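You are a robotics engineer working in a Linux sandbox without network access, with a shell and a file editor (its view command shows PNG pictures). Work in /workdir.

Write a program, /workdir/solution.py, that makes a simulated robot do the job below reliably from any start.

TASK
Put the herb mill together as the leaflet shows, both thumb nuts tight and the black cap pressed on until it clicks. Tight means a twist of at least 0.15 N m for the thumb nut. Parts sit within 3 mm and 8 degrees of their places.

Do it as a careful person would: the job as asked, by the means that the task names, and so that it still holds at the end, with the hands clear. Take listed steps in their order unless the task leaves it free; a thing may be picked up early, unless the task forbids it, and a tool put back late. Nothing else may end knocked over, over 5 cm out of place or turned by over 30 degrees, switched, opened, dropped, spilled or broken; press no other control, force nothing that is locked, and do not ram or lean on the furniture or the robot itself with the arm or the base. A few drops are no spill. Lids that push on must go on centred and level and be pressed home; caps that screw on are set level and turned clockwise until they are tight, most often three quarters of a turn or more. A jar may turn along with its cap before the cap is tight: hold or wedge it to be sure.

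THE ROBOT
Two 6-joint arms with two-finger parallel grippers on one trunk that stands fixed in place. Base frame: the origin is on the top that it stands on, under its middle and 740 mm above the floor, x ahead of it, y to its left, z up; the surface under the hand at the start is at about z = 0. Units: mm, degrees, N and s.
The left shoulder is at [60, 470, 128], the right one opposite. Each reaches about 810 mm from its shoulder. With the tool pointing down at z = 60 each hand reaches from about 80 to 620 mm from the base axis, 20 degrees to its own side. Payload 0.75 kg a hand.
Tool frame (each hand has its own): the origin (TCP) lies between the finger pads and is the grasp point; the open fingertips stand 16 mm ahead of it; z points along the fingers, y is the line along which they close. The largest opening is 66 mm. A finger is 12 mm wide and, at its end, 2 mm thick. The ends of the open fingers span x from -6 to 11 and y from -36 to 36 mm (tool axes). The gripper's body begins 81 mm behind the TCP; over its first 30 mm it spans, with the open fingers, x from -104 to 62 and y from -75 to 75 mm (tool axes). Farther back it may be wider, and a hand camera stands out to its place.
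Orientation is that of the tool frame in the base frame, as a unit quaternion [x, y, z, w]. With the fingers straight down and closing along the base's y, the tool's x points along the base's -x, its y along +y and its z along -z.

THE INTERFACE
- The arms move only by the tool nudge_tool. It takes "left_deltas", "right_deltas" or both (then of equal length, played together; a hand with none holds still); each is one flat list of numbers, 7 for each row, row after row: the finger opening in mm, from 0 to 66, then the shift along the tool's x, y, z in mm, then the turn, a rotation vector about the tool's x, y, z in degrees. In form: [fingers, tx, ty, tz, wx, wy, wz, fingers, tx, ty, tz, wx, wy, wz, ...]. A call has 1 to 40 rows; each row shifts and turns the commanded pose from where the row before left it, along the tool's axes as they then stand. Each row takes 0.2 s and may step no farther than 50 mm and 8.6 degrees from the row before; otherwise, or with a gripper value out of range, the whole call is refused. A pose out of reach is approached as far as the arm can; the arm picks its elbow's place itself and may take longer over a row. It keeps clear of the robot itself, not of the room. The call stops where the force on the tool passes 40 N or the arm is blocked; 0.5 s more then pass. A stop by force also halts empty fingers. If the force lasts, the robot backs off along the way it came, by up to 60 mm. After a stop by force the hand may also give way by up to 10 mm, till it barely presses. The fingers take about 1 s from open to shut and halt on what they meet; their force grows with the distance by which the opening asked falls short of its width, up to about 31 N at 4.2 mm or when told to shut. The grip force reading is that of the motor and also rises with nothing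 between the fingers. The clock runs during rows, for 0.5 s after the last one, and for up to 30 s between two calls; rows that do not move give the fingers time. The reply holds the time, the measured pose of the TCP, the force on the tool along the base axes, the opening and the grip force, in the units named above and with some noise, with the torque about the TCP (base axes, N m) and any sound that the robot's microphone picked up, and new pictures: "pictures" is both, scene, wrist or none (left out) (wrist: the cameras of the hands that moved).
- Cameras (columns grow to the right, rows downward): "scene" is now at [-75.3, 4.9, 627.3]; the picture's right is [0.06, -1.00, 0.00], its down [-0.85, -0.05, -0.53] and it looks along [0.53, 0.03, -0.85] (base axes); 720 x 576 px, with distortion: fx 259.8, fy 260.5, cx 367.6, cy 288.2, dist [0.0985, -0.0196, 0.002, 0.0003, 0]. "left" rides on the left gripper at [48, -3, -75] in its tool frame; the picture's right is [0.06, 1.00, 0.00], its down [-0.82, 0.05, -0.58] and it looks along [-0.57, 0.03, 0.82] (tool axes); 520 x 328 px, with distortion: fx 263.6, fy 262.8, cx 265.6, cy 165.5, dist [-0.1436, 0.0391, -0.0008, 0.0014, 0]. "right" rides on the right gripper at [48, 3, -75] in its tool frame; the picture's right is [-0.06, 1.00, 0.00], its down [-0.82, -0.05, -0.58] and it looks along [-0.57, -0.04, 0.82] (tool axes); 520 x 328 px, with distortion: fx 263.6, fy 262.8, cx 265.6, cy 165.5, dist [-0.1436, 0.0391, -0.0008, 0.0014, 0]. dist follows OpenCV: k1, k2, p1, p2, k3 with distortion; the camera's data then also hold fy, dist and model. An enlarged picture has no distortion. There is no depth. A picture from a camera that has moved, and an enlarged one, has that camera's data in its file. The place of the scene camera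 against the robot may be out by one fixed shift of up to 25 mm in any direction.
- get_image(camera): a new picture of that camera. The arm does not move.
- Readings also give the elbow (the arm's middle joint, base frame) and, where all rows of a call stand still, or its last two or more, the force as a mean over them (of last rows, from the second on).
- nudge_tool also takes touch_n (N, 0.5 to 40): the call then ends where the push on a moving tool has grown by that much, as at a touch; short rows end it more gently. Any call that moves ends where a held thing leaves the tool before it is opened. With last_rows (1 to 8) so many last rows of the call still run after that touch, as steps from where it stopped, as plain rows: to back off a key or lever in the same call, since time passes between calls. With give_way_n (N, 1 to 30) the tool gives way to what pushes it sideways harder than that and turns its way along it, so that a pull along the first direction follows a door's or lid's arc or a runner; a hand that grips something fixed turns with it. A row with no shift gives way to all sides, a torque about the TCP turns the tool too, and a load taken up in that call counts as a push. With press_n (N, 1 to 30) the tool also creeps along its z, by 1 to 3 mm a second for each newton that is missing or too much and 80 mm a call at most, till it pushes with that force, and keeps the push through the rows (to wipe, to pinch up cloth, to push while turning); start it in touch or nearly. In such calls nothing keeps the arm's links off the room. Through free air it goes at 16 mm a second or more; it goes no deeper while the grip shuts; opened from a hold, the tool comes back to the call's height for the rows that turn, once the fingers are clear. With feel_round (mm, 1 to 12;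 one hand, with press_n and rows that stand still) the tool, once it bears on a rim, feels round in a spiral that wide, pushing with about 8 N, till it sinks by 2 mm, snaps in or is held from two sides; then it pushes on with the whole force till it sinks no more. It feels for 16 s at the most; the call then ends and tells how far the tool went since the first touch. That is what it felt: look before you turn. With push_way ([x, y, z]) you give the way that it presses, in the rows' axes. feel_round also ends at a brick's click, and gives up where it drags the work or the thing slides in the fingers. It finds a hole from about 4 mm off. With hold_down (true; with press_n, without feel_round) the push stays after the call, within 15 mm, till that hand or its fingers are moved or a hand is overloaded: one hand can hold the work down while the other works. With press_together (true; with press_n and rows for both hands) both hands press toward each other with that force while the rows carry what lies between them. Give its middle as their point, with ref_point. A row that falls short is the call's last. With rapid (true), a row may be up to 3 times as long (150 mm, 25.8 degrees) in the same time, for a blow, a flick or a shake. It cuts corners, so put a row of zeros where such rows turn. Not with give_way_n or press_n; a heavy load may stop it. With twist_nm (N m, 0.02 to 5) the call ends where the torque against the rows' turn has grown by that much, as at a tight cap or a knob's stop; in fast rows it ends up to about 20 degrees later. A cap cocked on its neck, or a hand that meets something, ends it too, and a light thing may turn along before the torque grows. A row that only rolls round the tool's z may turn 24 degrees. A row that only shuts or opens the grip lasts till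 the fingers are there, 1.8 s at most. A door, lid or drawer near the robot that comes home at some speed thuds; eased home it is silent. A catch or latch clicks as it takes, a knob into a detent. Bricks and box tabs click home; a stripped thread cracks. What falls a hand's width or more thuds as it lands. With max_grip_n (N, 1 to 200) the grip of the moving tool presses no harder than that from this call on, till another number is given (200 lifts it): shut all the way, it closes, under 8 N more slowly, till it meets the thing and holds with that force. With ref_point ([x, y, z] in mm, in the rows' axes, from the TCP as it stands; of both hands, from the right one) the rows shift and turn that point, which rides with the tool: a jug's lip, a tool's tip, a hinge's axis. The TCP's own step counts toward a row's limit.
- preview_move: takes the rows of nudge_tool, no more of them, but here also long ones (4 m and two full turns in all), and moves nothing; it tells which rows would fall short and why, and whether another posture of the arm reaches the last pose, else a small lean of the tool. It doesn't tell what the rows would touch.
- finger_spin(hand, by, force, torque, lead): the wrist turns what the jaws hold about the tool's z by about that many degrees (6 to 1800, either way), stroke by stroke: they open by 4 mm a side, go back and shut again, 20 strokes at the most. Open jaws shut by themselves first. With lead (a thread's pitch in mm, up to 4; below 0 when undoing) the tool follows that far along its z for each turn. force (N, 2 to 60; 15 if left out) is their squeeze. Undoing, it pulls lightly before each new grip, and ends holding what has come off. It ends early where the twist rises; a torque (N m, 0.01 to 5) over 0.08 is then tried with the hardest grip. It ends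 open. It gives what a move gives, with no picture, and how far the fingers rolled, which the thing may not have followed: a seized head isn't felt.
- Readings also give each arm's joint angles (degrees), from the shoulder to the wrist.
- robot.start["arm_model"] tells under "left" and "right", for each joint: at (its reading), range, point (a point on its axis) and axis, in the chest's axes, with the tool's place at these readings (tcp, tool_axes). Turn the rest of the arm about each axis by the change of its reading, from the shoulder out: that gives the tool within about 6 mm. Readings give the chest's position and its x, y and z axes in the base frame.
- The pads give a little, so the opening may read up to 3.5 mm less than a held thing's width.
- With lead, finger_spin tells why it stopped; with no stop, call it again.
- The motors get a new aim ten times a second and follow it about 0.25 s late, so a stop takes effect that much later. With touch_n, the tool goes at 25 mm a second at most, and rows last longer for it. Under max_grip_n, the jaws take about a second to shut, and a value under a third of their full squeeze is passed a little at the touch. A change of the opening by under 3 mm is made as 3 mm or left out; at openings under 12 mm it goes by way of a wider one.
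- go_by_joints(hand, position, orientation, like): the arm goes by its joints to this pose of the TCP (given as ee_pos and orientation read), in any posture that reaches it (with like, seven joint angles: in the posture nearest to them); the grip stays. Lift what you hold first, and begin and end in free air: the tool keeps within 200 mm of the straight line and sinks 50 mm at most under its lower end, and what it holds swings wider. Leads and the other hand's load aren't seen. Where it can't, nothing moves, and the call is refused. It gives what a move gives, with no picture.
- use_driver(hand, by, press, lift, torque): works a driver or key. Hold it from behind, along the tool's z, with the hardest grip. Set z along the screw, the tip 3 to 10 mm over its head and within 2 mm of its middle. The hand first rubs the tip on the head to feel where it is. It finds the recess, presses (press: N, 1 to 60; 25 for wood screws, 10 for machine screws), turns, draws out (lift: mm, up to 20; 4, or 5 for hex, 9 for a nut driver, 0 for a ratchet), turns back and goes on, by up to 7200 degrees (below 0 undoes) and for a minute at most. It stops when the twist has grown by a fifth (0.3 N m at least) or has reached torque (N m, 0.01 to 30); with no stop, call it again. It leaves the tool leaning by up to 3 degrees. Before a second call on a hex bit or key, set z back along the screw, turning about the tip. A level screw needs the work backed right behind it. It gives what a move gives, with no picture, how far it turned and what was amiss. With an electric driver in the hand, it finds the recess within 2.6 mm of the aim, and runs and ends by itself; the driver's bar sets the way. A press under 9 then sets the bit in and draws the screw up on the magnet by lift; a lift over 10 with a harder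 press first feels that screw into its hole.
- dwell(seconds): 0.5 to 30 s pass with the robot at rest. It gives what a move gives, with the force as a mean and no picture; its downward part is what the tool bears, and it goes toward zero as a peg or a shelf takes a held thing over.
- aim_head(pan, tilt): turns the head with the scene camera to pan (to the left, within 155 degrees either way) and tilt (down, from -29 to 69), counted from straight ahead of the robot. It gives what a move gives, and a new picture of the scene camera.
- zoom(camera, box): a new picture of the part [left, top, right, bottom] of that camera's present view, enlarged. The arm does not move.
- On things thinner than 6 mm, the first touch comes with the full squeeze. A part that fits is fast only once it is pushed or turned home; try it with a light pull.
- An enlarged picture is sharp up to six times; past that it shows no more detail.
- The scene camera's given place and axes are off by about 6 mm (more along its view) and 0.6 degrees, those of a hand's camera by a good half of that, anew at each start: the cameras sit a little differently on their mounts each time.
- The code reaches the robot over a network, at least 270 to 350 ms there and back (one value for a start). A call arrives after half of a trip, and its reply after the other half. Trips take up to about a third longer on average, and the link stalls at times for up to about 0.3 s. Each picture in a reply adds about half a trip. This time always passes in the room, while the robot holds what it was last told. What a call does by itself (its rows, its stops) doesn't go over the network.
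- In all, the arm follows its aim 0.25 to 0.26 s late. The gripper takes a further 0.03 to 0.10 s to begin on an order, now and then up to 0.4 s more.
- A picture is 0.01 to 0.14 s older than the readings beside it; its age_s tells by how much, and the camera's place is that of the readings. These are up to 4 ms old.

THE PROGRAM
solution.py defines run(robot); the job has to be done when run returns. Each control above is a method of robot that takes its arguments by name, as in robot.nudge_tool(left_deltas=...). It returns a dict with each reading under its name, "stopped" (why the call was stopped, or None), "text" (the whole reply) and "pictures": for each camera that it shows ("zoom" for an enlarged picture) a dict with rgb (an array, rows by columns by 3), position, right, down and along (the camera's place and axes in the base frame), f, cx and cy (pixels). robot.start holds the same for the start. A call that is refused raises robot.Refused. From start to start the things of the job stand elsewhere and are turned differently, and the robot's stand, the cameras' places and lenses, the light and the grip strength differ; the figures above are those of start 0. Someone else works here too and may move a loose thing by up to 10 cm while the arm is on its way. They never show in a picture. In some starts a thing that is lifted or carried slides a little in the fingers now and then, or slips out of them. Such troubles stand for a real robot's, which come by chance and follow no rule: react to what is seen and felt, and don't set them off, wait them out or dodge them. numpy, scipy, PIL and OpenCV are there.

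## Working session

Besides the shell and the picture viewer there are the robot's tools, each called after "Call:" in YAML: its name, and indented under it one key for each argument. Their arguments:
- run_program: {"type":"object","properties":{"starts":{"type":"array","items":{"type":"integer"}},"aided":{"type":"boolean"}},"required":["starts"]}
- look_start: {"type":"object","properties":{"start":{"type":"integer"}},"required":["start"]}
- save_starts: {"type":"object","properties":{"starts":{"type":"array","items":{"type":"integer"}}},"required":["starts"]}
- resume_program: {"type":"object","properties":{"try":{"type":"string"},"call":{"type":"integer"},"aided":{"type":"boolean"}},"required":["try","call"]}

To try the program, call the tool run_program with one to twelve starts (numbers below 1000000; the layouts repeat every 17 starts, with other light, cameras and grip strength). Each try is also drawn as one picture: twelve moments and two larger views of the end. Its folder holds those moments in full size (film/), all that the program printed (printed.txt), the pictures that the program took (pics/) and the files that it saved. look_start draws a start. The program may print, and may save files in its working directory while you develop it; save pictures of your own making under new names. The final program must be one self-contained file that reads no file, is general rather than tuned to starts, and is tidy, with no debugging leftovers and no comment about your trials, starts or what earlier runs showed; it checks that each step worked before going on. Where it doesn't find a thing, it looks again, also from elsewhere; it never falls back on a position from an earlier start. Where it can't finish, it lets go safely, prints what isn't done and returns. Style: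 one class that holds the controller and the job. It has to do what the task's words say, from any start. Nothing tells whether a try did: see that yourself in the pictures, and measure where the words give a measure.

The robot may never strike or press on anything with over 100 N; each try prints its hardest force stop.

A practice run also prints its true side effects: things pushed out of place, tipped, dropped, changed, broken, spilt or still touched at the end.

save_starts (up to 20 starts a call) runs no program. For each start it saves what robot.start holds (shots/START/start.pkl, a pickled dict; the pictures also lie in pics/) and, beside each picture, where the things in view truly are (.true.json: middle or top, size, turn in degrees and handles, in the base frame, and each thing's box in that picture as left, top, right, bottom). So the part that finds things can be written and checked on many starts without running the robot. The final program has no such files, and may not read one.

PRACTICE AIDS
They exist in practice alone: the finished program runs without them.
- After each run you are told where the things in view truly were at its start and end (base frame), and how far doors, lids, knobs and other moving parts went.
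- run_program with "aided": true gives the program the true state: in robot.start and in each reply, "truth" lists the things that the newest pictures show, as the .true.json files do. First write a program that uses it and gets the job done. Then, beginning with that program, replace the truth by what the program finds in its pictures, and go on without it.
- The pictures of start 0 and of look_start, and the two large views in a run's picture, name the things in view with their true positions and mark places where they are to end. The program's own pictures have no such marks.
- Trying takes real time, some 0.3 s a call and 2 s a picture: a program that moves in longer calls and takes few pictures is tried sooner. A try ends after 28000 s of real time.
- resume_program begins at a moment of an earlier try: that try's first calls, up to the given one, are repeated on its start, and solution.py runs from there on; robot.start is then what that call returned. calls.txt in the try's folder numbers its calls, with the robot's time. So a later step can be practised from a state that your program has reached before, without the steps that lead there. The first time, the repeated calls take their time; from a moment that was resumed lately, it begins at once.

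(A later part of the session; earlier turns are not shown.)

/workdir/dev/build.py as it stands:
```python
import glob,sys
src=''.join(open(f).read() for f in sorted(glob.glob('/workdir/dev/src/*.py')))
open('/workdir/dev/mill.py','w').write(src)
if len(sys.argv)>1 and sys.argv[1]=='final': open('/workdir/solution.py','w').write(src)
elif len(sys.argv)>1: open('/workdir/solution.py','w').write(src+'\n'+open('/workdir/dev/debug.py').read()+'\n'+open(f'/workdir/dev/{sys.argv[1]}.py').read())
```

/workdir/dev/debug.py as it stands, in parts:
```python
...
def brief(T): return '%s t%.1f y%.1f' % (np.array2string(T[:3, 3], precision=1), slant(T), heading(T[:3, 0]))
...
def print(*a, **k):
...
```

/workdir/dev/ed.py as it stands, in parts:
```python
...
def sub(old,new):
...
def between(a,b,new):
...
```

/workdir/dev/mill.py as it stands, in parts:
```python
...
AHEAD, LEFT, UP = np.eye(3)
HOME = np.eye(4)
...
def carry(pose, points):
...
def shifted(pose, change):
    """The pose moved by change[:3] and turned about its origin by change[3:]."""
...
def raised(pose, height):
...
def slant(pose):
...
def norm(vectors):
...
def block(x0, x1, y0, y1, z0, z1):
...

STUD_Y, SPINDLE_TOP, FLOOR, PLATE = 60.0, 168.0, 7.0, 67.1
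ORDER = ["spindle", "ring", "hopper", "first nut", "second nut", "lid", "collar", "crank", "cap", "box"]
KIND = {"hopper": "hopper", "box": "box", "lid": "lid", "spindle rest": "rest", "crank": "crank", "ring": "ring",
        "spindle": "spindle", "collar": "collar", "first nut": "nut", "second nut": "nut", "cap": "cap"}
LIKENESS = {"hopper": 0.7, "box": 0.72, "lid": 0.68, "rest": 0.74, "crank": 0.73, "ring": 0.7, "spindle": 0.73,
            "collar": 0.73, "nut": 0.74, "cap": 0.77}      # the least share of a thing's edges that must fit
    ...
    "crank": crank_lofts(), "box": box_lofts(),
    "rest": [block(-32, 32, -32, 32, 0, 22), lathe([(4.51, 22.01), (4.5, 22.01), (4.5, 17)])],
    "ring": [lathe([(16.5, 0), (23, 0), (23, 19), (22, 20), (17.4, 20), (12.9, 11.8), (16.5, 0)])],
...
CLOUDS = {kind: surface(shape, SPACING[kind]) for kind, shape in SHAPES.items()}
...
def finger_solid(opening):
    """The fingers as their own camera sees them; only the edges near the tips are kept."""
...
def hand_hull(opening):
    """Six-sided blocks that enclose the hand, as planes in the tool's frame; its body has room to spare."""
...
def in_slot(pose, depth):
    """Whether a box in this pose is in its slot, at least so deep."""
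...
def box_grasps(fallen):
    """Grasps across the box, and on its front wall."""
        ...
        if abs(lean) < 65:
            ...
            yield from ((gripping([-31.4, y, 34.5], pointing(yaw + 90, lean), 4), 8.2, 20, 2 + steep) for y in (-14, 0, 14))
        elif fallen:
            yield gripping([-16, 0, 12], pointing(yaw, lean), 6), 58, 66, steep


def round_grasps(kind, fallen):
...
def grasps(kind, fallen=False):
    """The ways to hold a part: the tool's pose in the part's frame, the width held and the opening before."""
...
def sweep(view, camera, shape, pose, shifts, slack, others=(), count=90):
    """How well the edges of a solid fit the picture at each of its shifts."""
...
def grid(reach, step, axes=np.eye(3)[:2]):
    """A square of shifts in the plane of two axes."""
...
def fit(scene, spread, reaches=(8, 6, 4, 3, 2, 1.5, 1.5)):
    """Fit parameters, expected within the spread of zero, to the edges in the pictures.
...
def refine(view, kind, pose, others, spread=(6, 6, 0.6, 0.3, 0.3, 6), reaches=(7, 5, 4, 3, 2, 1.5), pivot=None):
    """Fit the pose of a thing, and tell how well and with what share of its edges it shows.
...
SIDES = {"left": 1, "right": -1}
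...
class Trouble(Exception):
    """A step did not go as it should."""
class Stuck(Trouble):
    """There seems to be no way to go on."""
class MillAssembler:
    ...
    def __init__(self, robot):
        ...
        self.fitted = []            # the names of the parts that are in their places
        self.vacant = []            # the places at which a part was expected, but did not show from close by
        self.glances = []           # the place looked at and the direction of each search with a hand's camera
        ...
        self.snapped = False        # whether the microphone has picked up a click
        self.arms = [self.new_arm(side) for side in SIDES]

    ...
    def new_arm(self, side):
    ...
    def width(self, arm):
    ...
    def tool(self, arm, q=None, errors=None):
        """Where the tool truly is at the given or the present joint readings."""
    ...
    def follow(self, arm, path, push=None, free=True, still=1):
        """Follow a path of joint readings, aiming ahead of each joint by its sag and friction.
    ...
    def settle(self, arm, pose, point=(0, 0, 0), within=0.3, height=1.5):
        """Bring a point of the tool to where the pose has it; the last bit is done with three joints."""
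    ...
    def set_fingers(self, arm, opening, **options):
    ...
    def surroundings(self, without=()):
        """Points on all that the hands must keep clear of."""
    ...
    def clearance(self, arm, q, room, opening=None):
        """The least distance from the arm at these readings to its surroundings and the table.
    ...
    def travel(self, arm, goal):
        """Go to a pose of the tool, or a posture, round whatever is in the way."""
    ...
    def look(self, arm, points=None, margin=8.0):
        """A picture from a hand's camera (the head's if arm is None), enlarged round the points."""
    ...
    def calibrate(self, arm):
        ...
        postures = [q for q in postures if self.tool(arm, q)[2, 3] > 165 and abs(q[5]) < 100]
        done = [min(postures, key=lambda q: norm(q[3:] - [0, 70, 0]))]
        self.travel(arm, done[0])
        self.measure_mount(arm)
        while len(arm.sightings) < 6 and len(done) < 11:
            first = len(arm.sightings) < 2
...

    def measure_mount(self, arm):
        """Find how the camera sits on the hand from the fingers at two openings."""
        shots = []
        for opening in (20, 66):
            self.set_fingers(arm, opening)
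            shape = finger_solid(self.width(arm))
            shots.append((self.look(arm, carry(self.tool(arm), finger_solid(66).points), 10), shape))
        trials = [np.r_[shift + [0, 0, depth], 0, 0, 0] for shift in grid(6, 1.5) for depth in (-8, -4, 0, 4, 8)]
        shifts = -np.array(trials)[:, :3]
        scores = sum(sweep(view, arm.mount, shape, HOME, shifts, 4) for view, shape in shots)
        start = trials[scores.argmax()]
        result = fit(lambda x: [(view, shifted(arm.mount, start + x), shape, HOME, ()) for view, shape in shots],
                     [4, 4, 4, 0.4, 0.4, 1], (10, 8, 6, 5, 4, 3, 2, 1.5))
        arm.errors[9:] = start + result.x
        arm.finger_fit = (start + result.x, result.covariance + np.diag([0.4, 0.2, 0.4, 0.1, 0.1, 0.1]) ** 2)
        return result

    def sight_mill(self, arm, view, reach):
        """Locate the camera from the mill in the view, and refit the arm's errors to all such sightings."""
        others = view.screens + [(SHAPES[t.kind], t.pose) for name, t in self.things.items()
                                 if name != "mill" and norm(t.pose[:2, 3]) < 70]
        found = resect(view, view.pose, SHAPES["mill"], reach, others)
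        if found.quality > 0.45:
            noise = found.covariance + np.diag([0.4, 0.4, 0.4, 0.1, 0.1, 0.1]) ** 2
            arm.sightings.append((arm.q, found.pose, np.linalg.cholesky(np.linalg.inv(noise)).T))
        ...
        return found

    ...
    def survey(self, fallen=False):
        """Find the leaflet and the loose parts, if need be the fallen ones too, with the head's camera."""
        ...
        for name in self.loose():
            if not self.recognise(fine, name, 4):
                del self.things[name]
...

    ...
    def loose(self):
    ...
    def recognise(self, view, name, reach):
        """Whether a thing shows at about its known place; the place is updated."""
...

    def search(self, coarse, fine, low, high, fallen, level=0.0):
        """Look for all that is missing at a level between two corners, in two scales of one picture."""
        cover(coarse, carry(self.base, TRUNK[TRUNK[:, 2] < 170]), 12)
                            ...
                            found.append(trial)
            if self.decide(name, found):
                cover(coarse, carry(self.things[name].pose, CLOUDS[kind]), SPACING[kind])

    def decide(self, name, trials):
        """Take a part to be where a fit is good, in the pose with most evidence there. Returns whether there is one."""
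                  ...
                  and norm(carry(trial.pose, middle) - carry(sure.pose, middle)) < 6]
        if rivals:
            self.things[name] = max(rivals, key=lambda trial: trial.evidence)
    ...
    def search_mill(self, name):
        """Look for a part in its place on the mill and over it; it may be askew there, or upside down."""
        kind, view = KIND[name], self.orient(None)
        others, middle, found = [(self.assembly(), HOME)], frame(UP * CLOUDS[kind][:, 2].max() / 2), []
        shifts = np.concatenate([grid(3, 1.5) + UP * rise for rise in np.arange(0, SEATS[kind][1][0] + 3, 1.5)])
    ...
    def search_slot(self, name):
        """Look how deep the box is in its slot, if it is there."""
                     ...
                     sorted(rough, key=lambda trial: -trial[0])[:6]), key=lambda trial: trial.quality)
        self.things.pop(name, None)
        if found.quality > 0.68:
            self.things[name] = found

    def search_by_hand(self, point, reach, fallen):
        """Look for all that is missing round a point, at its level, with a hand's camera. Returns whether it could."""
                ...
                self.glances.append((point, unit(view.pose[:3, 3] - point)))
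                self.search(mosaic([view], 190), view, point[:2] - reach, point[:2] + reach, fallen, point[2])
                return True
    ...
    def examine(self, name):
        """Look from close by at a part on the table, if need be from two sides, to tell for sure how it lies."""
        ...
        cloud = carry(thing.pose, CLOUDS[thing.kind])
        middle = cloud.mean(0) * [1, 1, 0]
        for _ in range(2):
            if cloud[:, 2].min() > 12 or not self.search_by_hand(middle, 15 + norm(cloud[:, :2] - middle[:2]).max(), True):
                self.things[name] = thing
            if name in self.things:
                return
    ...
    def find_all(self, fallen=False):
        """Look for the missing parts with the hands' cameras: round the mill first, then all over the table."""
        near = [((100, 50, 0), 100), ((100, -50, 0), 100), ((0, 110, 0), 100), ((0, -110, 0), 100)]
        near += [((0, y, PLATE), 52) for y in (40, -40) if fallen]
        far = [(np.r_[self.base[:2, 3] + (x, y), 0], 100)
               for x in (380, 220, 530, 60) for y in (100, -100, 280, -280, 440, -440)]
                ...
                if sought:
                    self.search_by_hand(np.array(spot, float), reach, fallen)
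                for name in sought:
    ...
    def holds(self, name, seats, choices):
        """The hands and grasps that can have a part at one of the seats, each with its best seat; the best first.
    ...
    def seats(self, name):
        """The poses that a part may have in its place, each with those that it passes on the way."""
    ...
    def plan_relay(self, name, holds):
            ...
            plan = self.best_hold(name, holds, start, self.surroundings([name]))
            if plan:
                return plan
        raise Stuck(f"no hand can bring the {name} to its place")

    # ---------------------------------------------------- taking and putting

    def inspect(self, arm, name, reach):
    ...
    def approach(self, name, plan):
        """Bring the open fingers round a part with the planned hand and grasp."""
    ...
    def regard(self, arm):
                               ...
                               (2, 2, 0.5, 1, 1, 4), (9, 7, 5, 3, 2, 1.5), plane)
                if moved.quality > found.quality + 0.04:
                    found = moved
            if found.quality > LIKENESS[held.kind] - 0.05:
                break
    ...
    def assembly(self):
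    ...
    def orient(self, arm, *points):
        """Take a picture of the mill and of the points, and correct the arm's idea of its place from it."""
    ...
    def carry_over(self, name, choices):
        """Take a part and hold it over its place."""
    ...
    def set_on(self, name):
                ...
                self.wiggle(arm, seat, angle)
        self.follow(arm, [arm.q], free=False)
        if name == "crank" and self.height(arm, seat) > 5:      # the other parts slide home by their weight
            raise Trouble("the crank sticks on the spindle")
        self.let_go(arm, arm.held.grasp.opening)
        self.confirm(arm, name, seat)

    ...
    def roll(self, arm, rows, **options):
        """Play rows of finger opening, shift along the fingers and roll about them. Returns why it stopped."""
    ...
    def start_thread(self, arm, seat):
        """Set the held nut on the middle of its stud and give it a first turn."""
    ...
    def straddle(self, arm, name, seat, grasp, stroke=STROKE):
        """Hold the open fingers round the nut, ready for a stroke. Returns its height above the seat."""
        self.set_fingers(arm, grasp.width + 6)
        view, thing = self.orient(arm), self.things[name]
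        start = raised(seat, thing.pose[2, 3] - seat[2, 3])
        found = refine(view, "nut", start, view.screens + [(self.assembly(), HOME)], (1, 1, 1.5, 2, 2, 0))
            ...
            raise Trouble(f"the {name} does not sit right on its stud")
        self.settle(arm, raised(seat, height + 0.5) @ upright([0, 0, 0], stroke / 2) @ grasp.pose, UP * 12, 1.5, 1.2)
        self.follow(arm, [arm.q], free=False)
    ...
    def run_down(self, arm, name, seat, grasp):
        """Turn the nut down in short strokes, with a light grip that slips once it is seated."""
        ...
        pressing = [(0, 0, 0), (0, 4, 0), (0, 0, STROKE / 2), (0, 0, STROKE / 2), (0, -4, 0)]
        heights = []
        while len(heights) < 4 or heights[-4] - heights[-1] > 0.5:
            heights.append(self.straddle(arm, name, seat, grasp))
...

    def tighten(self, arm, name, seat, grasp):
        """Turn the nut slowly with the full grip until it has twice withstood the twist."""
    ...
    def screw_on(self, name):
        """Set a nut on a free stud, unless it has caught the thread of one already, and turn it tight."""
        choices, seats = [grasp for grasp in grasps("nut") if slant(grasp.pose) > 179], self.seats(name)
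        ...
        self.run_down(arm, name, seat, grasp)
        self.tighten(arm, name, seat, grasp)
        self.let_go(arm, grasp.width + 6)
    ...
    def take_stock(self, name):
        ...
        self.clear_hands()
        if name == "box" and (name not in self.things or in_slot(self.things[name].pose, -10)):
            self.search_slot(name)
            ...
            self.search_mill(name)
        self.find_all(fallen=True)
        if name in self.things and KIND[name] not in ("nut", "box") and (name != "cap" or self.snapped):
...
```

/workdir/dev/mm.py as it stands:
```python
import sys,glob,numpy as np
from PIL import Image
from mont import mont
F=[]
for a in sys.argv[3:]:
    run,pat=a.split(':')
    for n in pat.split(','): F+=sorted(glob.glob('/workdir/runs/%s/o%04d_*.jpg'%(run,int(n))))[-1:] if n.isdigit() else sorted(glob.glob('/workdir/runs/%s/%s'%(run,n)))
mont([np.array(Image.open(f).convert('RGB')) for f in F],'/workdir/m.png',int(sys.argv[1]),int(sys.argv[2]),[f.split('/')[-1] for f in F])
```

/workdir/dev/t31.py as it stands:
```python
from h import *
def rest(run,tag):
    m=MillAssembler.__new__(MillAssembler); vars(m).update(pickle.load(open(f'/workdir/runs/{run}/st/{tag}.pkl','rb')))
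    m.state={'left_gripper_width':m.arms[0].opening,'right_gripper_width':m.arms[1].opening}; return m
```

```bash
cd /workdir/runs; grep -v "orient\|search_mill\|settle" 060_start64/log.txt | cut -c1-170 | head -50; cat ../dev/x15.py; cat ../dev/ed.py
```

```text
restored 058_start64/st/trouble287
=== checkpoint trouble0 call 0 clock 649.7 cpu 1
 #2 let_go t655 tool [  0.7  60.7 152.7] F [ 0.8  1.  -1.8] Mz 0.08 w 28.9 lag [ 0.3 -1.9 -0.8 -0.  -0.1 -0.1]
STOCK {'box': '[-208.1  167.6    0. ] t0.3 y-144.9', 'lid': '[  1.5 318.6   0. ] t0.3 y-0.0', 'spindle rest': '[  69.2 -160.2    0. ] t0.2 y89.8', 'crank': '[-245.7 -249.
=== checkpoint stock10 call 10 clock 658.9 cpu 12
PLAN first nut left cost 28.4 lean 116 to [-109.  130.   12.] w 23.2 [array([  23.,   25.,  103.,   65.,   79., -129.]), array([ 68.,  15., 115., -22.,  68., -40.])]
 #13 inspect nut q 0.60/1.00 [ 2.2 67.4 97. ] t179.1 y60.0 | true [ 0. 60. 82.] t180 y-56
 #15 inspect nut q 0.71/1.00 [ 1.4 64.7 98.1] t179.6 y60.0 | true [ 0. 60. 82.] t180 y-56
  #18 nudge_tool stopped in row 4 (left hand): the held thing left the tool; the commanded pose is now the measured one
PRINT Attempt 1 to fit first nut failed: the first nut slipped out of the fingers.
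=== checkpoint trouble18 call 18 clock 716.4 cpu 46
 #20 let_go t721 tool [ 33.8 115.5 135.6] F [-0.1 -0.4 -2. ] Mz 0.04 w 0.0 lag [-0.2 -0.8 -0.8 -0.2  0.1  0.5]
STOCK {'box': '[-208.1  167.6    0. ] t0.3 y-144.9', 'lid': '[  1.5 318.6   0. ] t0.4 y-0.0', 'spindle rest': '[  69.2 -160.2    0. ] t0.2 y89.8', 'crank': '[-245.7 -249.
=== checkpoint stock30 call 30 clock 728.9 cpu 59
PLAN first nut left cost 28.4 lean 116 to [-109.  130.   12.] w 23.2 [array([  23.,   25.,  103.,   65.,   78., -129.]), array([ 68.,  15., 115., -22.,  68., -40.])]
 #33 inspect nut q 0.64/1.00 [ 0.5 63.7 96.7] t178.7 y60.0 | true [ 0. 59. 82.] t180 y-80
 #35 inspect nut q 0.69/1.00 [ 0.8 63.9 96.8] t179.3 y60.0 | true [ 0. 59. 82.] t180 y-80
 #42 let_go t795 tool [ 34.5 116.5 119.1] F [-0.7 -0.1 -2.1] Mz 0.01 w 37.1 lag [-0.3 -1.7 -0.9  0.1  0.2  0.5]
PRINT Attempt 2 to fit first nut failed: the fingers missed the first nut.
=== checkpoint trouble42 call 42 clock 795.4 cpu 101
STOCK {'box': '[-208.1  167.7    0. ] t0.4 y-144.9', 'lid': '[  1.4 318.6   0. ] t0.4 y-0.0', 'spindle rest': '[  69.2 -160.2    0. ] t0.2 y89.8', 'crank': '[-245.7 -249.
=== checkpoint stock51 call 51 clock 802.7 cpu 113
PLAN first nut left cost 28.4 lean 116 to [-109.  130.   12.] w 23.2 [array([  23.,   25.,  103.,   65.,   79., -129.]), array([ 68.,  15., 115., -22.,  68., -40.])]
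 #54 inspect nut q 0.62/1.00 [ 1.6 65.3 96.8] t179.2 y60.0 | true [ 0. 59. 82.] t180 y-99
 #56 inspect nut q 0.77/1.00 [ 0.6 64.  98.5] t179.4 y60.0 | true [ 0. 59. 82.] t180 y-99
 #60 regard nut q 0.30/0.86 [  1.4  64.3 124.1] t177.0 y59.8 | true [  0.  59. 104.] t171 y-90
 #60 regard nut q 0.45/0.76 [ -1.2  58.3 124.7] t176.6 y60.0 | true [  0.  59. 104.] t171 y-90
 #61 regard nut q 0.39/0.79 [  1.2  63.3 124.3] t179.4 y59.8 | true [  0.  59. 104.] t171 y-90
 #61 regard nut q 0.76/0.86 [ -5.4  51.8 125.1] t176.2 y59.7 | true [  0.  59. 104.] t171 y-90
  #62 nudge_tool stopped in row 12 (left hand): the held thing left the tool; the commanded pose is now the measured one
PRINT Attempt 3 to fit first nut failed: the first nut slipped out of the fingers.
=== checkpoint trouble62 call 62 clock 867.5 cpu 152
 #71 FOUND first nut by head q 0.81/1.00 [-105.3  145.3   14. ] t180.0 y180.0 | true [-105.  146.    0.] t180 y41
 #74 FOUND first nut by hand q 0.79/1.00 [-105.6  146.3   14. ] t179.8 y180.0 | true [-105.  146.    0.] t180 y41
STOCK {'box': '[-208.1  167.7    0. ] t0.4 y-144.9', 'lid': '[  1.4 318.6   0. ] t0.5 y-0.0', 'spindle rest': '[  69.3 -160.2    0. ] t0.3 y89.8', 'crank': '[-245.7 -249.
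=== checkpoint stock74 call 74 clock 895.2 cpu 164
PLAN first nut left cost 30.6 lean 140 to [ -53. -261.   12.] w 23.2 [array([ 33.,  22., 113.,  30.,  76.,  33.]), array([ 64.,  52.,  61.,  45.,  28., -59.])]
 #77 inspect nut q 0.73/1.00 [-104.6  147.4   11.8] t179.9 y-165.0 | true [-105.  146.    0.] t180 y41
 #79 inspect nut q 0.77/1.00 [-104.3  147.3   13.7] t179.9 y-165.0 | true [-105.  146.    0.] t180 y41
 #83 regard nut q 0.70/1.00 [-104.9  147.6   39.3] t179.6 y-165.2 | true [-105.  146.   25.] t180 y41
 #83 regard nut q 0.68/1.00 [-104.9  147.6   38.8] t178.3 y-165.2 | true [-105.  146.   25.] t180 y41
 #86 regard nut q 0.66/1.00 [ -56.6 -260.2   33.4] t89.6 y-58.2 | true [ -55. -267.   17.] t90 y1
 #86 regard nut q 0.55/1.00 [ -56.6 -260.6   33.7] t94.1 y86.2 | true [ -55. -267.   17.] t90 y1
 #87 regard nut q 0.74/1.00 [ -56.6 -260.5   33.3] t89.8 y-31.6 | true [ -55. -267.   17.] t90 y1
 #87 regard nut q 0.73/1.00 [ -56.6 -262.9   33.4] t96.6 y87.5 | true [ -55. -267.   17.] t90 y1
 #88 bring t962 [ -48.8 -262.2   12. ] t89.5 y-81.3 F [-3.1  5.8  2.8] Mz -0.01 w 23.0 lag [-0.3 -0.6 -1.2  0.   0.4  0. ]
 #90 let_go t968 tool [ -44.7 -223.9   52.9] F [ 3.1 -7.4 -2. ] Mz -0.03 w 37.1 lag [-0.1 -2.3 -0.1  0.  -0.2  0.2]
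 #91 inspect nut q 0.65/1.00 [ -55.4 -262.1   11.7] t89.8 y-87.4 | true [ -54. -268.   -2.] t90 y178
PLAN first nut right cost 13.1 lean 40 to [-112. -110.    0.] w 23.2 [array([  26.,   16.,  132.,   72.,   53., -116.]), array([53., 32., 95., 43., 61., 72.])]
 #95 inspect nut q 0.81/1.00 [ -49.5 -263.3   12.3] t89.8 y-3.5 | true [ -54. -268.   -2.] t90 y178
def run(robot):
    m=restore(Debug,robot,'058_start61/st/trouble84','058_start64/st/trouble287'); m.n=0
    name=[n for n in ORDER if n not in m.fitted][0]
    try: m.persist('fit '+name,lambda again: m.fit_part(name,True)); print('FITTED',name)
    except Trouble as t: print(t)
    except Exception: log(traceback.format_exc()); print('EXC')
    m.clear_hands(); m.look(None)
import glob
def _find(text):
    hits=[p for p in sorted(glob.glob('/workdir/dev/src/*.py')) if text in open(p).read()]
    assert len(hits)==1 and open(hits[0]).read().count(text)==1,(hits,text[:70]); return hits[0]
def sub(old,new):
    p=_find(old); s=open(p).read(); open(p,'w').write(s.replace(old,new))
def between(a,b,new):
    p=_find(a); s=open(p).read(); i=s.index(a); j=s.index(b,i) if b else len(s); open(p,'w').write(s[:i]+new+s[j:])
```

```bash
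cd /workdir/dev; cat > e.py <<'E'
from ed import *
# 1 mount
between('''        done = [min(postures, key=lambda q: norm(q[3:] - [0, 70, 0]))]''','''        while len(arm.sightings) < 6''','''        done = []
        for q in sorted(postures, key=lambda q: norm(q[3:] - [0, 70, 0]))[:4]:
            self.travel(arm, q)
            if self.measure_mount(arm):
                done.append(q)
                break
        if not done:
            raise Trouble(f"the {arm.side} hand's camera does not see its fingers well enough")
''')
between('''    def measure_mount(self, arm):''','''    def sight_mill(''','''    def measure_mount(self, arm):
        """Find how the camera sits on the hand from the fingers at two openings. Returns whether they fit."""
        def fit_from(start):
            result = fit(lambda x: [(view, shifted(arm.mount, start + x), shape, HOME, ()) for view, shape in shots],
                         [4, 4, 4, 0.4, 0.4, 1], (10, 8, 6, 5, 4, 3, 2, 1.5))
            return Record(errors=start + result.x, quality=np.mean(result.quality), covariance=result.covariance)

        shots, trials = [], []
        for opening in (20, 66):
            self.set_fingers(arm, opening)
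            shape = finger_solid(self.width(arm))
            shots.append((self.look(arm, carry(self.tool(arm), finger_solid(66).points), 10), shape))
        shifts = np.concatenate([grid(14, 1) + UP * depth for depth in range(-14, 15, 2)])
        scores = sum(sweep(view, arm.mount, shape, HOME, -shifts, 4) for view, shape in shots)
        for _ in range(6):
            start = shifts[scores.argmax()]
            scores[norm(shifts - start) < 3] = -1
            trials.append(fit_from(np.r_[start, 0, 0, 0]))
        best = max(trials, key=lambda trial: trial.quality)
        arm.errors[9:] = best.errors
        arm.finger_fit = (best.errors, best.covariance + np.diag([0.4, 0.2, 0.4, 0.1, 0.1, 0.1]) ** 2)
        return best.quality > 0.54

''')
# 2 nuts
between('''        view, thing = self.orient(arm), self.things[name]
        start = raised(seat''','''        self.settle(arm, raised(seat, height + 0.5)''','''        view = self.orient(arm)
        others = view.screens + [(self.assembly(), HOME)]
        found = max((refine(view, "nut", raised(seat, rise), others, (0.7, 0.7, 8, 2, 2, 0), (9, 7, 5, 4, 3, 2, 1.5))
                     for rise in (-3, 0, 3, 6)), key=lambda trial: trial.quality)
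        self.things[name].pose, height = found.pose, found.pose[2, 3] - seat[2, 3]
        if found.quality < 0.55 or slant(found.pose) > 6 or norm((found.pose - seat)[:2, 3]) > 1.2 or not -2.5 < height < 9.5:
            raise Trouble(f"the {name} does not sit right on its stud")
''')
between('''        heights = []
        while len(heights) < 4''','''    def tighten(''','''        heights = [np.inf] * 6
        while True:
            height = self.straddle(arm, name, seat, grasp)
            if height < 0.5 or height < 1.5 and height > heights[-2] - 0.4:
                return
            if height > heights[-6] - 0.5:
                raise Trouble(f"the {name} does not run down its stud")
            heights.append(height)
            stroke = pressing if height > 5.6 else forth
            self.roll(arm, stroke + (back + stroke) * 3)
            if 1.3 < height <= 5.6:
                self.roll(arm, (back + stroke) * 5)

''')
between('''        """Set a nut on a free stud, unless''','''        self.tighten(arm, name, seat, grasp)''','''        """Set a nut on a free stud, and turn it tight.

        One that sits on a stud already is left there, unless it is still high up and would not go down.
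        """
        choices, pose = [grasp for grasp in grasps("nut") if slant(grasp.pose) > 179], self.things[name].pose
        near = [seat for seat in self.seats(name)
                if norm((pose - seat.pose)[:3, 3]) < (5 if self.balked else 10) and slant(pose) < 9]
        self.balked = False
        if near:
            plan = self.holds(name, near, choices)[0]
            arm, seat, grasp = plan.arm, plan.seat.pose, plan.grasp
            self.things[name].pose = raised(seat, np.clip(pose[2, 3] - seat[2, 3], 2, 6))
            self.approach(name, plan)
        else:
            arm, seat = self.carry_over(name, choices)
            grasp = arm.held.grasp
            self.start_thread(arm, seat)
        self.balked = True
        self.run_down(arm, name, seat, grasp)
        self.balked = False
''')
sub('''        self.arms = [self.new_arm(side) for side in SIDES]''','''        self.balked = False         # whether the nut in work would not run down its stud
        self.arms = [self.new_arm(side) for side in SIDES]''')
# 3 stock
between('''        if name == "box" and (name not in self.things or in_slot''','''        self.find_all(fallen=True)''','''        pose = self.things[name].pose if name in self.things else None
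        if name == "box" and (pose is None or in_slot(pose, -10)):
            self.search_slot(name)
        elif pose is None or pose[2, 3] > 45:
            self.search_mill(name)
        known = dict(self.things)
        self.survey(fallen=True)
        for part in self.loose():
            if part in ORDER and self.things[part] is not known.get(part) or part == name != "box":
                self.examine(part)
''')
sub('''        kind, view = KIND[name], self.orient(None)
''','''        self.things.pop(name, None)
        kind, view = KIND[name], self.orient(None)
''')
sub('''            if not self.recognise(fine, name, 4):''','''            if self.things[name].pose[2, 3] < 45 and not self.recognise(fine, name, 4):''')
# 4 crank
sub('''        self.follow(arm, [arm.q], free=False)
        if name == "crank" and self.height(arm, seat) > 5:      # the other parts slide home by their weight
            raise Trouble("the crank sticks on the spindle")
''','''        if name == "crank" and self.height(arm, seat) > 5:      # the other parts slide home by their weight
            raise Trouble("the crank sticks on the spindle")
        self.follow(arm, [arm.q], free=False)
''')
# 5 slack
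sub('''    def search(self, coarse, fine, low, high, fallen, level=0.0):
        """Look for all that is missing at a level between two corners, in two scales of one picture."""''','''    def search(self, coarse, fine, low, high, fallen, level=0.0, slack=0.0):
        """Look for all that is missing at a level between two corners, in two scales of one picture."""''')
sub('''if self.decide(name, found):''','''if self.decide(name, found, slack):''')
between('''    def decide(self, name, trials):''','''        if rivals:''','''    def decide(self, name, trials, slack=0.0):
        """Take a part to be where a fit is good, in the pose with most evidence there. Returns whether there is one.

        A fit may fall short of the part's usual likeness by the slack.
        """
        def good(trial, allowed):
            doubts = sum(norm(trial.pose[:3, 3] - place) < 8 for place in self.vacant)
            return trial.share > 0.45 and trial.quality > LIKENESS[trial.kind] + 0.08 * doubts - allowed

        middle = CLOUDS[KIND[name]].mean(0)
        rivals = [trial for trial, sure in product(trials, trials) if good(sure, slack) and good(trial, slack + 0.08)
                  and norm(carry(trial.pose, middle) - carry(sure.pose, middle)) < 6]
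''')
sub('''    def search_by_hand(self, point, reach, fallen):''','''    def search_by_hand(self, point, reach, fallen, slack):''')
sub('''point[:2] + reach, fallen, point[2])''','''point[:2] + reach, fallen, point[2], slack)''')
sub('''        middle = cloud.mean(0) * [1, 1, 0]
        for _ in range(2):
            if cloud[:, 2].min() > 12 or not self.search_by_hand(middle, 15 + norm(cloud[:, :2] - middle[:2]).max(), True):
''','''        middle = cloud.mean(0) * [1, 1, 0]
        reach = 15 + norm(cloud[:, :2] - middle[:2]).max()
        for slack in (0.04, 0.12):
            if cloud[:, 2].min() > 12 or not self.search_by_hand(middle, reach, True, slack):
''')
sub('''        near += [((0, y, PLATE), 52) for y in (40, -40) if fallen]
''','''        if fallen:
            near += [((0, y, PLATE), 52) for y in (40, -40)]
            near += [(carry(thing.pose, UP * REST_TOP), 60) for thing in self.things.values() if thing.kind == "rest"]
''')
sub('''self.search_by_hand(np.array(spot, float), reach, fallen)''','''self.search_by_hand(np.array(spot, float), reach, fallen, 0.03 * fallen)''')
sub('''STUD_Y, SPINDLE_TOP, FLOOR, PLATE = 60.0, 168.0, 7.0, 67.1''','''STUD_Y, SPINDLE_TOP, FLOOR, PLATE, REST_TOP = 60.0, 168.0, 7.0, 67.1, 22.0''')
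sub('''block(-32, 32, -32, 32, 0, 22)''','''block(-32, 32, -32, 32, 0, REST_TOP)''')
# 6 regard
sub('''                if moved.quality > found.quality + 0.04:
                    found = moved
''','''                far = norm((moved.pose - pose)[:3, 3]) > 12
                if moved.quality > max(found.quality + 0.04, far * (LIKENESS[held.kind] - 0.1)):
                    found = moved
''')
E
python3 e.py; python3 build.py; grep -n "def find_all" -A18 mill.py | head -30
```

```text
1399:    def find_all(self, fallen=False):
1400-        """Look for the missing parts with the hands' cameras: round the mill first, then all over the table."""
1401-        near = [((100, 50, 0), 100), ((100, -50, 0), 100), ((0, 110, 0), 100), ((0, -110, 0), 100)]
1402-        if fallen:
1403-            near += [((0, y, PLATE), 52) for y in (40, -40)]
1404-            near += [(carry(thing.pose, UP * REST_TOP), 60) for thing in self.things.values() if thing.kind == "rest"]
1405-        far = [(np.r_[self.base[:2, 3] + (x, y), 0], 100)
1406-               for x in (380, 220, 530, 60) for y in (100, -100, 280, -280, 440, -440)]
1407-        for spots in (near, far):
1408-            for spot, reach in sorted(spots, key=lambda entry: norm(entry[0] - self.last_held)):
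1409-                sought = [name for name in self.missing() if name in ORDER]
1410-                if sought:
1411-                    self.search_by_hand(np.array(spot, float), reach, fallen, 0.03 * fallen)
1412-                for name in sought:
1413-                    if fallen and name in self.things:
1414-                        self.examine(name)
1415-
1416-    # ----------------------------------------------------------- planning
1417-
```

```bash
cd /workdir/dev; cat > e.py <<'E'
from ed import *
sub('''            if plan:
                return plan
        raise Stuck(f"no hand can bring the {name} to its place")

    # ----------''','''            if plan:
                return plan
        self.vacant.append(self.things.pop(name).pose[:3, 3])       # something else may have been taken for it
        raise Stuck(f"no hand can bring the {name} to its place")

    # ----------''')
sub('''        self.vacant = []            # the places at which a part was expected, but did not show from close by''','''        self.vacant = []            # the places at which a part was thought to be, but could not be taken up''')
E
python3 e.py; python3 build.py; cd ../runs; sed -n '/checkpoint ready/,/checkpoint spindle/p' 061_start82/log.txt | grep -v "orient\|search_mill" | cut -c1-170 | head -24; echo; sed -n '/checkpoint cap/,$p' 061_start77/log.txt | grep -v "orient\|search_mill" | cut -c1-150 | awk '!/push/ || NR%3==0' | head -70;  sed -n '/checkpoint spindle/,/checkpoint ring/p' 061_start79/log.txt | cut -c1-150 | head -8
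```

```text
=== checkpoint ready call 48 clock 112.9 cpu 27
PLAN spindle left cost 3.6 lean 48 to [ 0.  0. 53.] w 9.6 [array([  45.,   25.,   97.,   46.,   78., -123.]), array([  39.,   16.,  102.,   53.,   64., -105.])]
 #51 inspect spindle q 0.74/0.55 [-63.6   7.5   6.8] t0.0 y-150.0 
 #53 inspect spindle q 0.63/0.54 [-61.3   8.2   7.2] t0.0 y-150.0 
 #61 settle t136 tool [-48.8  13.9  84.3] F [ 0.7 14.3 15.8] Mz 0.14 w 21.9 lag [ 3.   1.  -0.4 -0.  -0.6  0. ]
 #64 let_go t143 tool [-34.8  22.4 106.7] F [-1.   1.7 -2.6] Mz 0.04 w 24.0 lag [-0.6 -1.5 -1.   0.   0.5  0.3]
PRINT Attempt 1 to fit the spindle failed: the fingers missed the spindle.
=== checkpoint trouble64 call 64 clock 142.8 cpu 29
 #66 let_go t147 tool [-15.1  30.5 125.5] F [-3.9  2.8 -0.3] Mz 0.05 w 24.0 lag [-0.4 -0.3 -1.1  0.1  0.4  0.4]
 #74 FOUND spindle by head q 0.76/1.00 [-61.8 -14.2  23.4] t96.8 y76.1 
 #77 FOUND spindle by hand q 0.81/1.00 [-63.1 -14.9  23.1] t98.2 y78.3 
STOCK {'hopper': '[121.5 306.    0. ] t0.1 y-0.5', 'box': '[-149.1 -122.7    0. ] t0.1 y-91.9', 'lid': '[-58. 186.   0.] t0.1 y-0.0', 'spindle rest': '[  69.1 -159.9    0
=== checkpoint stock77 call 77 clock 168.5 cpu 37
PLAN spindle right cost 5.2 lean 56 to [ 0.  0. 53.] w 9.6 [array([ 59.,  21., 116.,  85.,  25.,  97.]), array([ 52.,  30.,  84.,  69.,  47., -89.])]
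 #81 inspect spindle q 0.73/0.85 [-63.6 -18.5  22.5] t98.3 y140.9 
 #83 inspect spindle q 0.71/0.85 [-63.4 -17.7  21.8] t98.4 y140.3 
 #90 settle t196 tool [-74.3 -90.6  22. ] F [-0.7 -0.6 -2. ] Mz 0.03 w 23.7 lag [ 0.4 -1.7 -1.  -0.6  0.1  0.6]
 #95 regard spindle q 0.86/0.87 [-79.7 -29.4  45. ] t97.7 y141.1 
 #95 regard spindle q 0.86/0.87 [-79.7 -29.3  44.3] t97.2 y142.4 
 #99 bring t220 [ 1.5 -0.6 68.8] t0.4 y105.0 F [0.6 0.9 1. ] Mz 0.09 w 9.0 lag [-0.3 -0.8 -0.3  0.5  0.3 -0. ]
 #101 regard spindle q 0.72/0.87 [ 2.2 -0.2 68.2] t0.7 y105.0 
 #101 regard spindle q 0.77/0.85 [ 3.2 -4.  69.1] t3.7 y104.9 
 #105 settle t226 [ 0.6  0.1 72. ] t0.4 y104.9 F [ 2.9  2.4 -0.2] Mz -0.04 w 9.0 lag [-0.1 -1.3 -0.8  0.4  0.5  0.2]
 #106 descend t229 [-0.3 -1.3 62. ] t0.7 y104.9 F [-0.9 -0.8  0.7] Mz -0.03 w 9.0 lag [-0.1 -0.5 -0.6  0.3  0.5  0. ]

=== checkpoint cap call 506 clock 1247.0 cpu 125
PLAN box left cost 10.1 lean 7 to [-78.   0.   7.] w 58 [array([ 71.,  24.,  95.,   8.,  62., 102.]), array([  69.,   29.,   86.,   -6.,   66., -108.]
 #510 inspect box q 0.97/0.64 [-202.    -5.8   -1.6] t0.1 y-145.1 
 #512 inspect box q 0.94/0.59 [-201.6   -6.3   -0.5] t0.4 y-145.0 
 #516 settle t1276 tool [-178.5   11.2   33.7] F [-0.1  0.3 -1.4] Mz 0.00 w 65.9 lag [-0.  -1.3 -0.2 -0.3 -0.3  0. ]
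 #519 regard box q 0.92/0.59 [-202.5   -4.3   23.9] t0.6 y-144.6 
 #519 regard box q 0.92/0.59 [-202.5   -4.3   23.9] t0.6 y-144.6 
 #523 bring t1295 [-113.2   -0.5   15.4] t0.0 y0.1 F [0.5 0.1 1.2] Mz -0.03 w 57.3 lag [ 0.3 -0.7  0.1 -0.4 -0.4  0.4]
 #524 bring t1297 [-108.7    0.    11.1] t0.4 y-0.2 F [-1.5  4.6  0.5] Mz 0.04 w 57.3 lag [-0.4 -0.7 -0.8 -0.1 -0.2 -0.3]
 #526 regard box q 0.94/0.59 [-108.8    0.1   11. ] t0.4 y-0.3 
 #526 regard box q 0.94/0.59 [-108.8    0.1   11. ] t0.3 y-0.3 
 #526 settle t1297 [-108.8    0.1   11. ] t0.4 y-0.3 F [-1.5  4.6  0.5] Mz 0.04 w 57.3 lag [-0.4 -0.7 -0.8 -0.1 -0.2 -0.3]
 #527 descend t1301 [-108.5   -1.     6.3] t0.8 y-0.3 F [-1.3  4.2  1.6] Mz 0.07 w 57.3 lag [-0.3 -0.7 -0.3 -0.3 -0.3 -0.1]
 #532 push 0.6 tip [-112.     0.5   24.3] F [-2.2, 5.1, 0.4] q [  69.   28.   86.   -6.   66. -107.]
 #537 let_go t1315 tool [-109.4   -1.8   84.8] F [ 0.2 -0.6 -1.7] Mz 0.04 w 65.9 lag [ 0.3 -2.3 -0.5 -0.2 -0.4 -0.5]
 #543 settle t1334 tool [-141.4    3.    40.1] F [-0.8 -0.5  1.6] Mz -0.08 w 0.0 lag [-0.1 -0.3 -0.4 -0.  -0.1 -0. ]
 #549 push 1.2 tip [-120.4   -1.8   19.3] F [-7.1, 7.9, 5.7] q [ 67.  20. 103.   4.  43. -46.]
 #555 let_go t1351 tool [-130.1   20.    77.1] F [-0.2 -0.4 -3. ] Mz -0.04 w 8.2 lag [-0.3 -1.6 -1.  -0.2 -0.1  0.5]
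 #558 search_slot box q 0.92/0.62 [-61.5  -1.6   7.2] t0.4 y3.3 
 #558 search_slot box q 0.92/0.62 [-61.5  -1.7   7.2] t0.4 y3.2 
 #558 search_slot box q 0.64/0.58 [-55.6  -1.3   7.1] t1.8 y3.6 
 #558 search_slot box q 0.66/0.67 [-69.5  -2.1   7.1] t0.6 y3.4 
 #558 search_slot box q 0.60/0.57 [-53.1  -1.2   7.1] t0.6 y3.7 
 #558 search_slot box q 0.65/0.67 [-70.1  -2.2   7.1] t0.3 y3.4 
PRINT Attempt 1 to fit the box failed: the box is not home.
=== checkpoint trouble558 call 558 clock 1359.3 cpu 141
 #559 search_slot box q 0.92/0.62 [-61.5  -1.6   7.2] t0.4 y3.3 
 #559 search_slot box q 0.92/0.62 [-61.5  -1.7   7.2] t0.4 y3.2 
 #559 search_slot box q 0.63/0.58 [-55.6  -1.4   7.1] t1.8 y3.6 
 #559 search_slot box q 0.66/0.67 [-69.6  -2.1   7.1] t0.5 y3.3 
 #559 search_slot box q 0.61/0.57 [-52.8  -1.2   7.2] t0.9 y3.8 
 #559 search_slot box q 0.65/0.67 [-70.1  -2.2   7.1] t0.2 y3.4 
STOCK {'spindle rest': '[  68.8 -159.7    0. ] t0.1 y89.8', 'box': '[-61.6  -1.6   7.2] t0.4 y3.3'} missing []
=== checkpoint stock565 call 565 clock 1359.3 cpu 146
 #573 settle t1398 tool [-126.7   -8.1   34.9] F [ 1.4  1.7 -1.9] Mz 0.01 w 0.0 lag [-0.  -2.1 -0.7  0.1 -0.  -0.3]
 #587 push 3.6 tip [-72.    3.6  20.2] F [-9.1, -0.8, 0.9] q [67. 26. 96. -5. 27. 19.]
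 #592 let_go t1424 tool [-95.9 -25.3  75.9] F [ 2.1  5.7 -0.9] Mz 0.00 w 8.2 lag [ 0.4 -1.9  0.1 -0.2  0.   0.1]
 #595 search_slot box q 0.88/0.32 [-13.9   0.2   6.9] t0.3 y0.2 
 #595 search_slot box q 0.86/0.31 [-13.8   1.2   6.8] t0.8 y1.3 
 #595 search_slot box q 0.87/0.32 [-13.9  -0.6   6.9] t0.5 y-0.9 
 #595 search_slot box q 0.62/0.31 [-15.7   2.3   7.1] t0.5 y4.3 
 #595 search_slot box q 0.58/0.32 [-16.3  -2.7   7.2] t0.3 y-4.5 
 #595 search_slot box q 0.60/0.39 [-22.4   0.2   7.1] t0.5 y0.3 
=== checkpoint box call 595 clock 1432.2 cpu 161
 #596 crank_offset crank q 0.78/0.84 [ -0.1  -0.6 149.4] t1.1 y-93.4 
PRINT The herb mill is put together.
END []
=== checkpoint spindle call 77 clock 170.8 cpu 29
PLAN ring right cost 1.7 lean 24 to [ 0.  0. 68.] w 46 [array([  21.,   13.,  117.,   20.,   66., -134.]), array([ 60.,  28.,  79.,  15.,  52., -31.])
 #80 inspect ring q 0.12/1.00 [  19.1 -340.5   -0.4] t0.0 y150.0 
PRINT Attempt 1 to fit the ring failed: the ring is not where it was.
=== checkpoint trouble80 call 80 clock 181.1 cpu 32
 #88 FOUND ring by head q 0.78/1.00 [  25.  -407.6    0. ] t0.0 y0.0 
 #91 FOUND ring by hand q 0.82/1.00 [  25.9 -409.7    0. ] t0.6 y0.0 
STOCK {'hopper': '[ 80.  206.5   0. ] t0.0 y114.4', 'box': '[-219.5  232.8    0. ] t0.1 y65.9', 'lid': '[-146.8   20.9    0. ] t0.1 y-0.0', 'spindle r
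```

```bash
cd /workdir/runs; for r in 046_start14 051_start31 055_start48 058_start65 061_start82; do [ -d $r ] && { echo $r; grep -m1 -A4 "PLAN spindle" $r/log.txt | cut -c1-170; }; done; sed -n 49,66p 061_start82/calls.txt; cd ../dev; cat > t64.py <<'E'
from t39 import *
m=rest('061_start82','61'); a=m.arms[0]
room=m.surroundings(['spindle'])
print(a.q, m.tool(a)[:3,3], m.tool(a)[:3,:3], m.clearance(a,a.q,room,24))
m0=rest('061_start82','ready'); 
th=m.things['spindle']; print(brief(th.pose))
hull=hand_hull(24)
T=m.tool(a)
pts=(room.cloud-T[:3,3])@T[:3,:3]; h=hull.normals@pts.T-hull.levels[:,None]; g=h.reshape(len(h)//6,6,-1).max(1)
for k in range(len(g)): i=g[k].argmin(); print(k,round(float(g[k,i]),1),room.cloud[i],pts[i])
E
python3 t64.py; python3 mm.py 2 700 061_start82:51,53
```

```text
051_start31
PLAN spindle left cost 4.5 lean 48 to [ 0.  0. 53.] w 9.6 [array([  49.,   38.,   75.,   34.,  100., -133.]), array([  39.,   16.,  102.,   53.,   64., -105.])]
 #51 inspect spindle q 0.82/0.55 [-60.9   9.1   7.3] t0.1 y-180.0 | true [-60.   8.   8.] t0 y-167
 #53 inspect spindle q 0.69/0.54 [-63.6   9.1   7.2] t0.2 y-180.0 | true [-60.   8.   8.] t0 y-167
 #55 settle t133 tool [-54.9   9.3  81. ] F [-3.   3.  -0.1] Mz 0.07 w 23.7 lag [-0.  -0.7 -0.3  0.2  0.3 -0.1]
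 #60 regard spindle q 0.75/0.89 [-82.1  10.3  34.9] t0.6 y-180.0 | true [-79.   8.  36.] t0 y-166
055_start48
PLAN spindle left cost 4.6 lean 48 to [ 0.  0. 53.] w 9.6 [array([  49.,   38.,   74.,   34.,  100., -133.]), array([  40.,   16.,  102.,   53.,   64., -105.])]
 #51 inspect spindle q 0.83/0.54 [-58.3   8.9   7.8] t0.1 y-180.0 | true [-60.   8.   8.] t0 y-167
 #53 inspect spindle q 0.75/0.55 [-61.4   8.8   6.7] t0.0 y-180.0 | true [-60.   8.   8.] t0 y-167
 #61 settle t150 tool [-52.    8.2  81.5] F [ 0.  -0.8  1.5] Mz -0.01 w 24.2 lag [-0.3 -0.5  0.   0.3  0.3 -0.1]
 #66 regard spindle q 0.66/0.88 [-80.    8.3  34. ] t0.8 y-179.9 | true [-79.   7.  35.] t1 y-166
058_start65
PLAN spindle left cost 4.6 lean 48 to [ 0.  0. 53.] w 9.6 [array([  49.,   38.,   74.,   34.,  100., -134.]), array([  39.,   16.,  102.,   53.,   64., -105.])]
 #51 inspect spindle q 0.79/0.55 [-61.9   9.8   7.3] t0.1 y-180.0 | true [-60.   8.   8.] t0 y-167
 #53 inspect spindle q 0.73/0.55 [-63.6   9.1   6.9] t0.2 y-180.0 | true [-60.   8.   8.] t0 y-167
 #57 settle t148 tool [-55.2   9.2  80.3] F [ 2.3 -1.4 -2.2] Mz -0.04 w 23.6 lag [ 0.1 -1.8 -0.8  0.1  0.1  0.2]
 #62 regard spindle q 0.75/0.89 [-81.1   9.6  33.5] t1.0 y179.9 | true [-79.   7.  34.] t1 y-166
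061_start82
PLAN spindle left cost 3.6 lean 48 to [ 0.  0. 53.] w 9.6 [array([  45.,   25.,   97.,   46.,   78., -123.]), array([  39.,   16.,  102.,   53.,   64., -105.])]
 #51 inspect spindle q 0.74/0.55 [-63.6   7.5   6.8] t0.0 y-150.0 
 #53 inspect spindle q 0.63/0.54 [-61.3   8.2   7.2] t0.0 y-150.0 
 #61 settle t136 tool [-48.8  13.9  84.3] F [ 0.7 14.3 15.8] Mz 0.14 w 21.9 lag [ 3.   1.  -0.4 -0.  -0.6  0. ]
 #64 let_go t143 tool [-34.8  22.4 106.7] F [-1.   1.7 -2.6] Mz 0.04 w 24.0 lag [-0.6 -1.5 -1.   0.   0.5  0.3]
49 116.3 s nudge_tool
50 122.0 s nudge_tool
51 122.3 s zoom
52 124.9 s nudge_tool
53 125.2 s zoom
54 127.7 s nudge_tool
55 128.9 s nudge_tool
56 130.2 s nudge_tool
57 131.4 s nudge_tool
58 132.6 s nudge_tool
59 133.8 s nudge_tool
60 135.1 s nudge_tool
61 136.3 s nudge_tool
62 137.9 s nudge_tool
63 139.5 s nudge_tool
64 142.8 s nudge_tool
65 144.0 s nudge_tool
66 147.0 s nudge_tool
[  44.33   24.74   96.55   45.47   77.98 -122.62] [-48.76  13.86  84.28] [[ 0.59  0.5  -0.64]
 [ 0.33 -0.86 -0.38]
 [-0.74  0.01 -0.67]] 2.1717004776000977
[-61.3   8.2   7. ] t0.0 y-150.0
0 7.1 [-23.27   7.65  74.5 ] [20.07 18.1  -7.3 ]
1 2.2 [-49.65   0.    67.1 ] [ 7.54 11.41 17.35]
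2 17.4 [ 8.48 26.58 74.5 ] [ 44.98  17.68 -34.61]
3 26.3 [ 2.19 62.19 87.4 ] [ 43.65 -16.17 -52.67]
4 5.9 [-2.19 57.81 87.4 ] [ 39.62 -14.58 -48.24]
5 4.9 [-54.    21.13  67.1 ] [12.05 -9.04 12.18]
6 11.6 [-2.19 57.81 87.4 ] [ 39.62 -14.58 -48.24]
7 26.3 [ 2.19 62.19 87.4 ] [ 43.65 -16.17 -52.67]
8 8.0 [44.63 48.85 67.1 ] [ 79.04  16.54 -61.  ]
9 68.1 [-4.29 27.57 74.5 ] [ 37.83  10.41 -26.86]
10 39.0 [38.17 69.12 67.1 ] [ 82.02  -4.24 -64.49]
```

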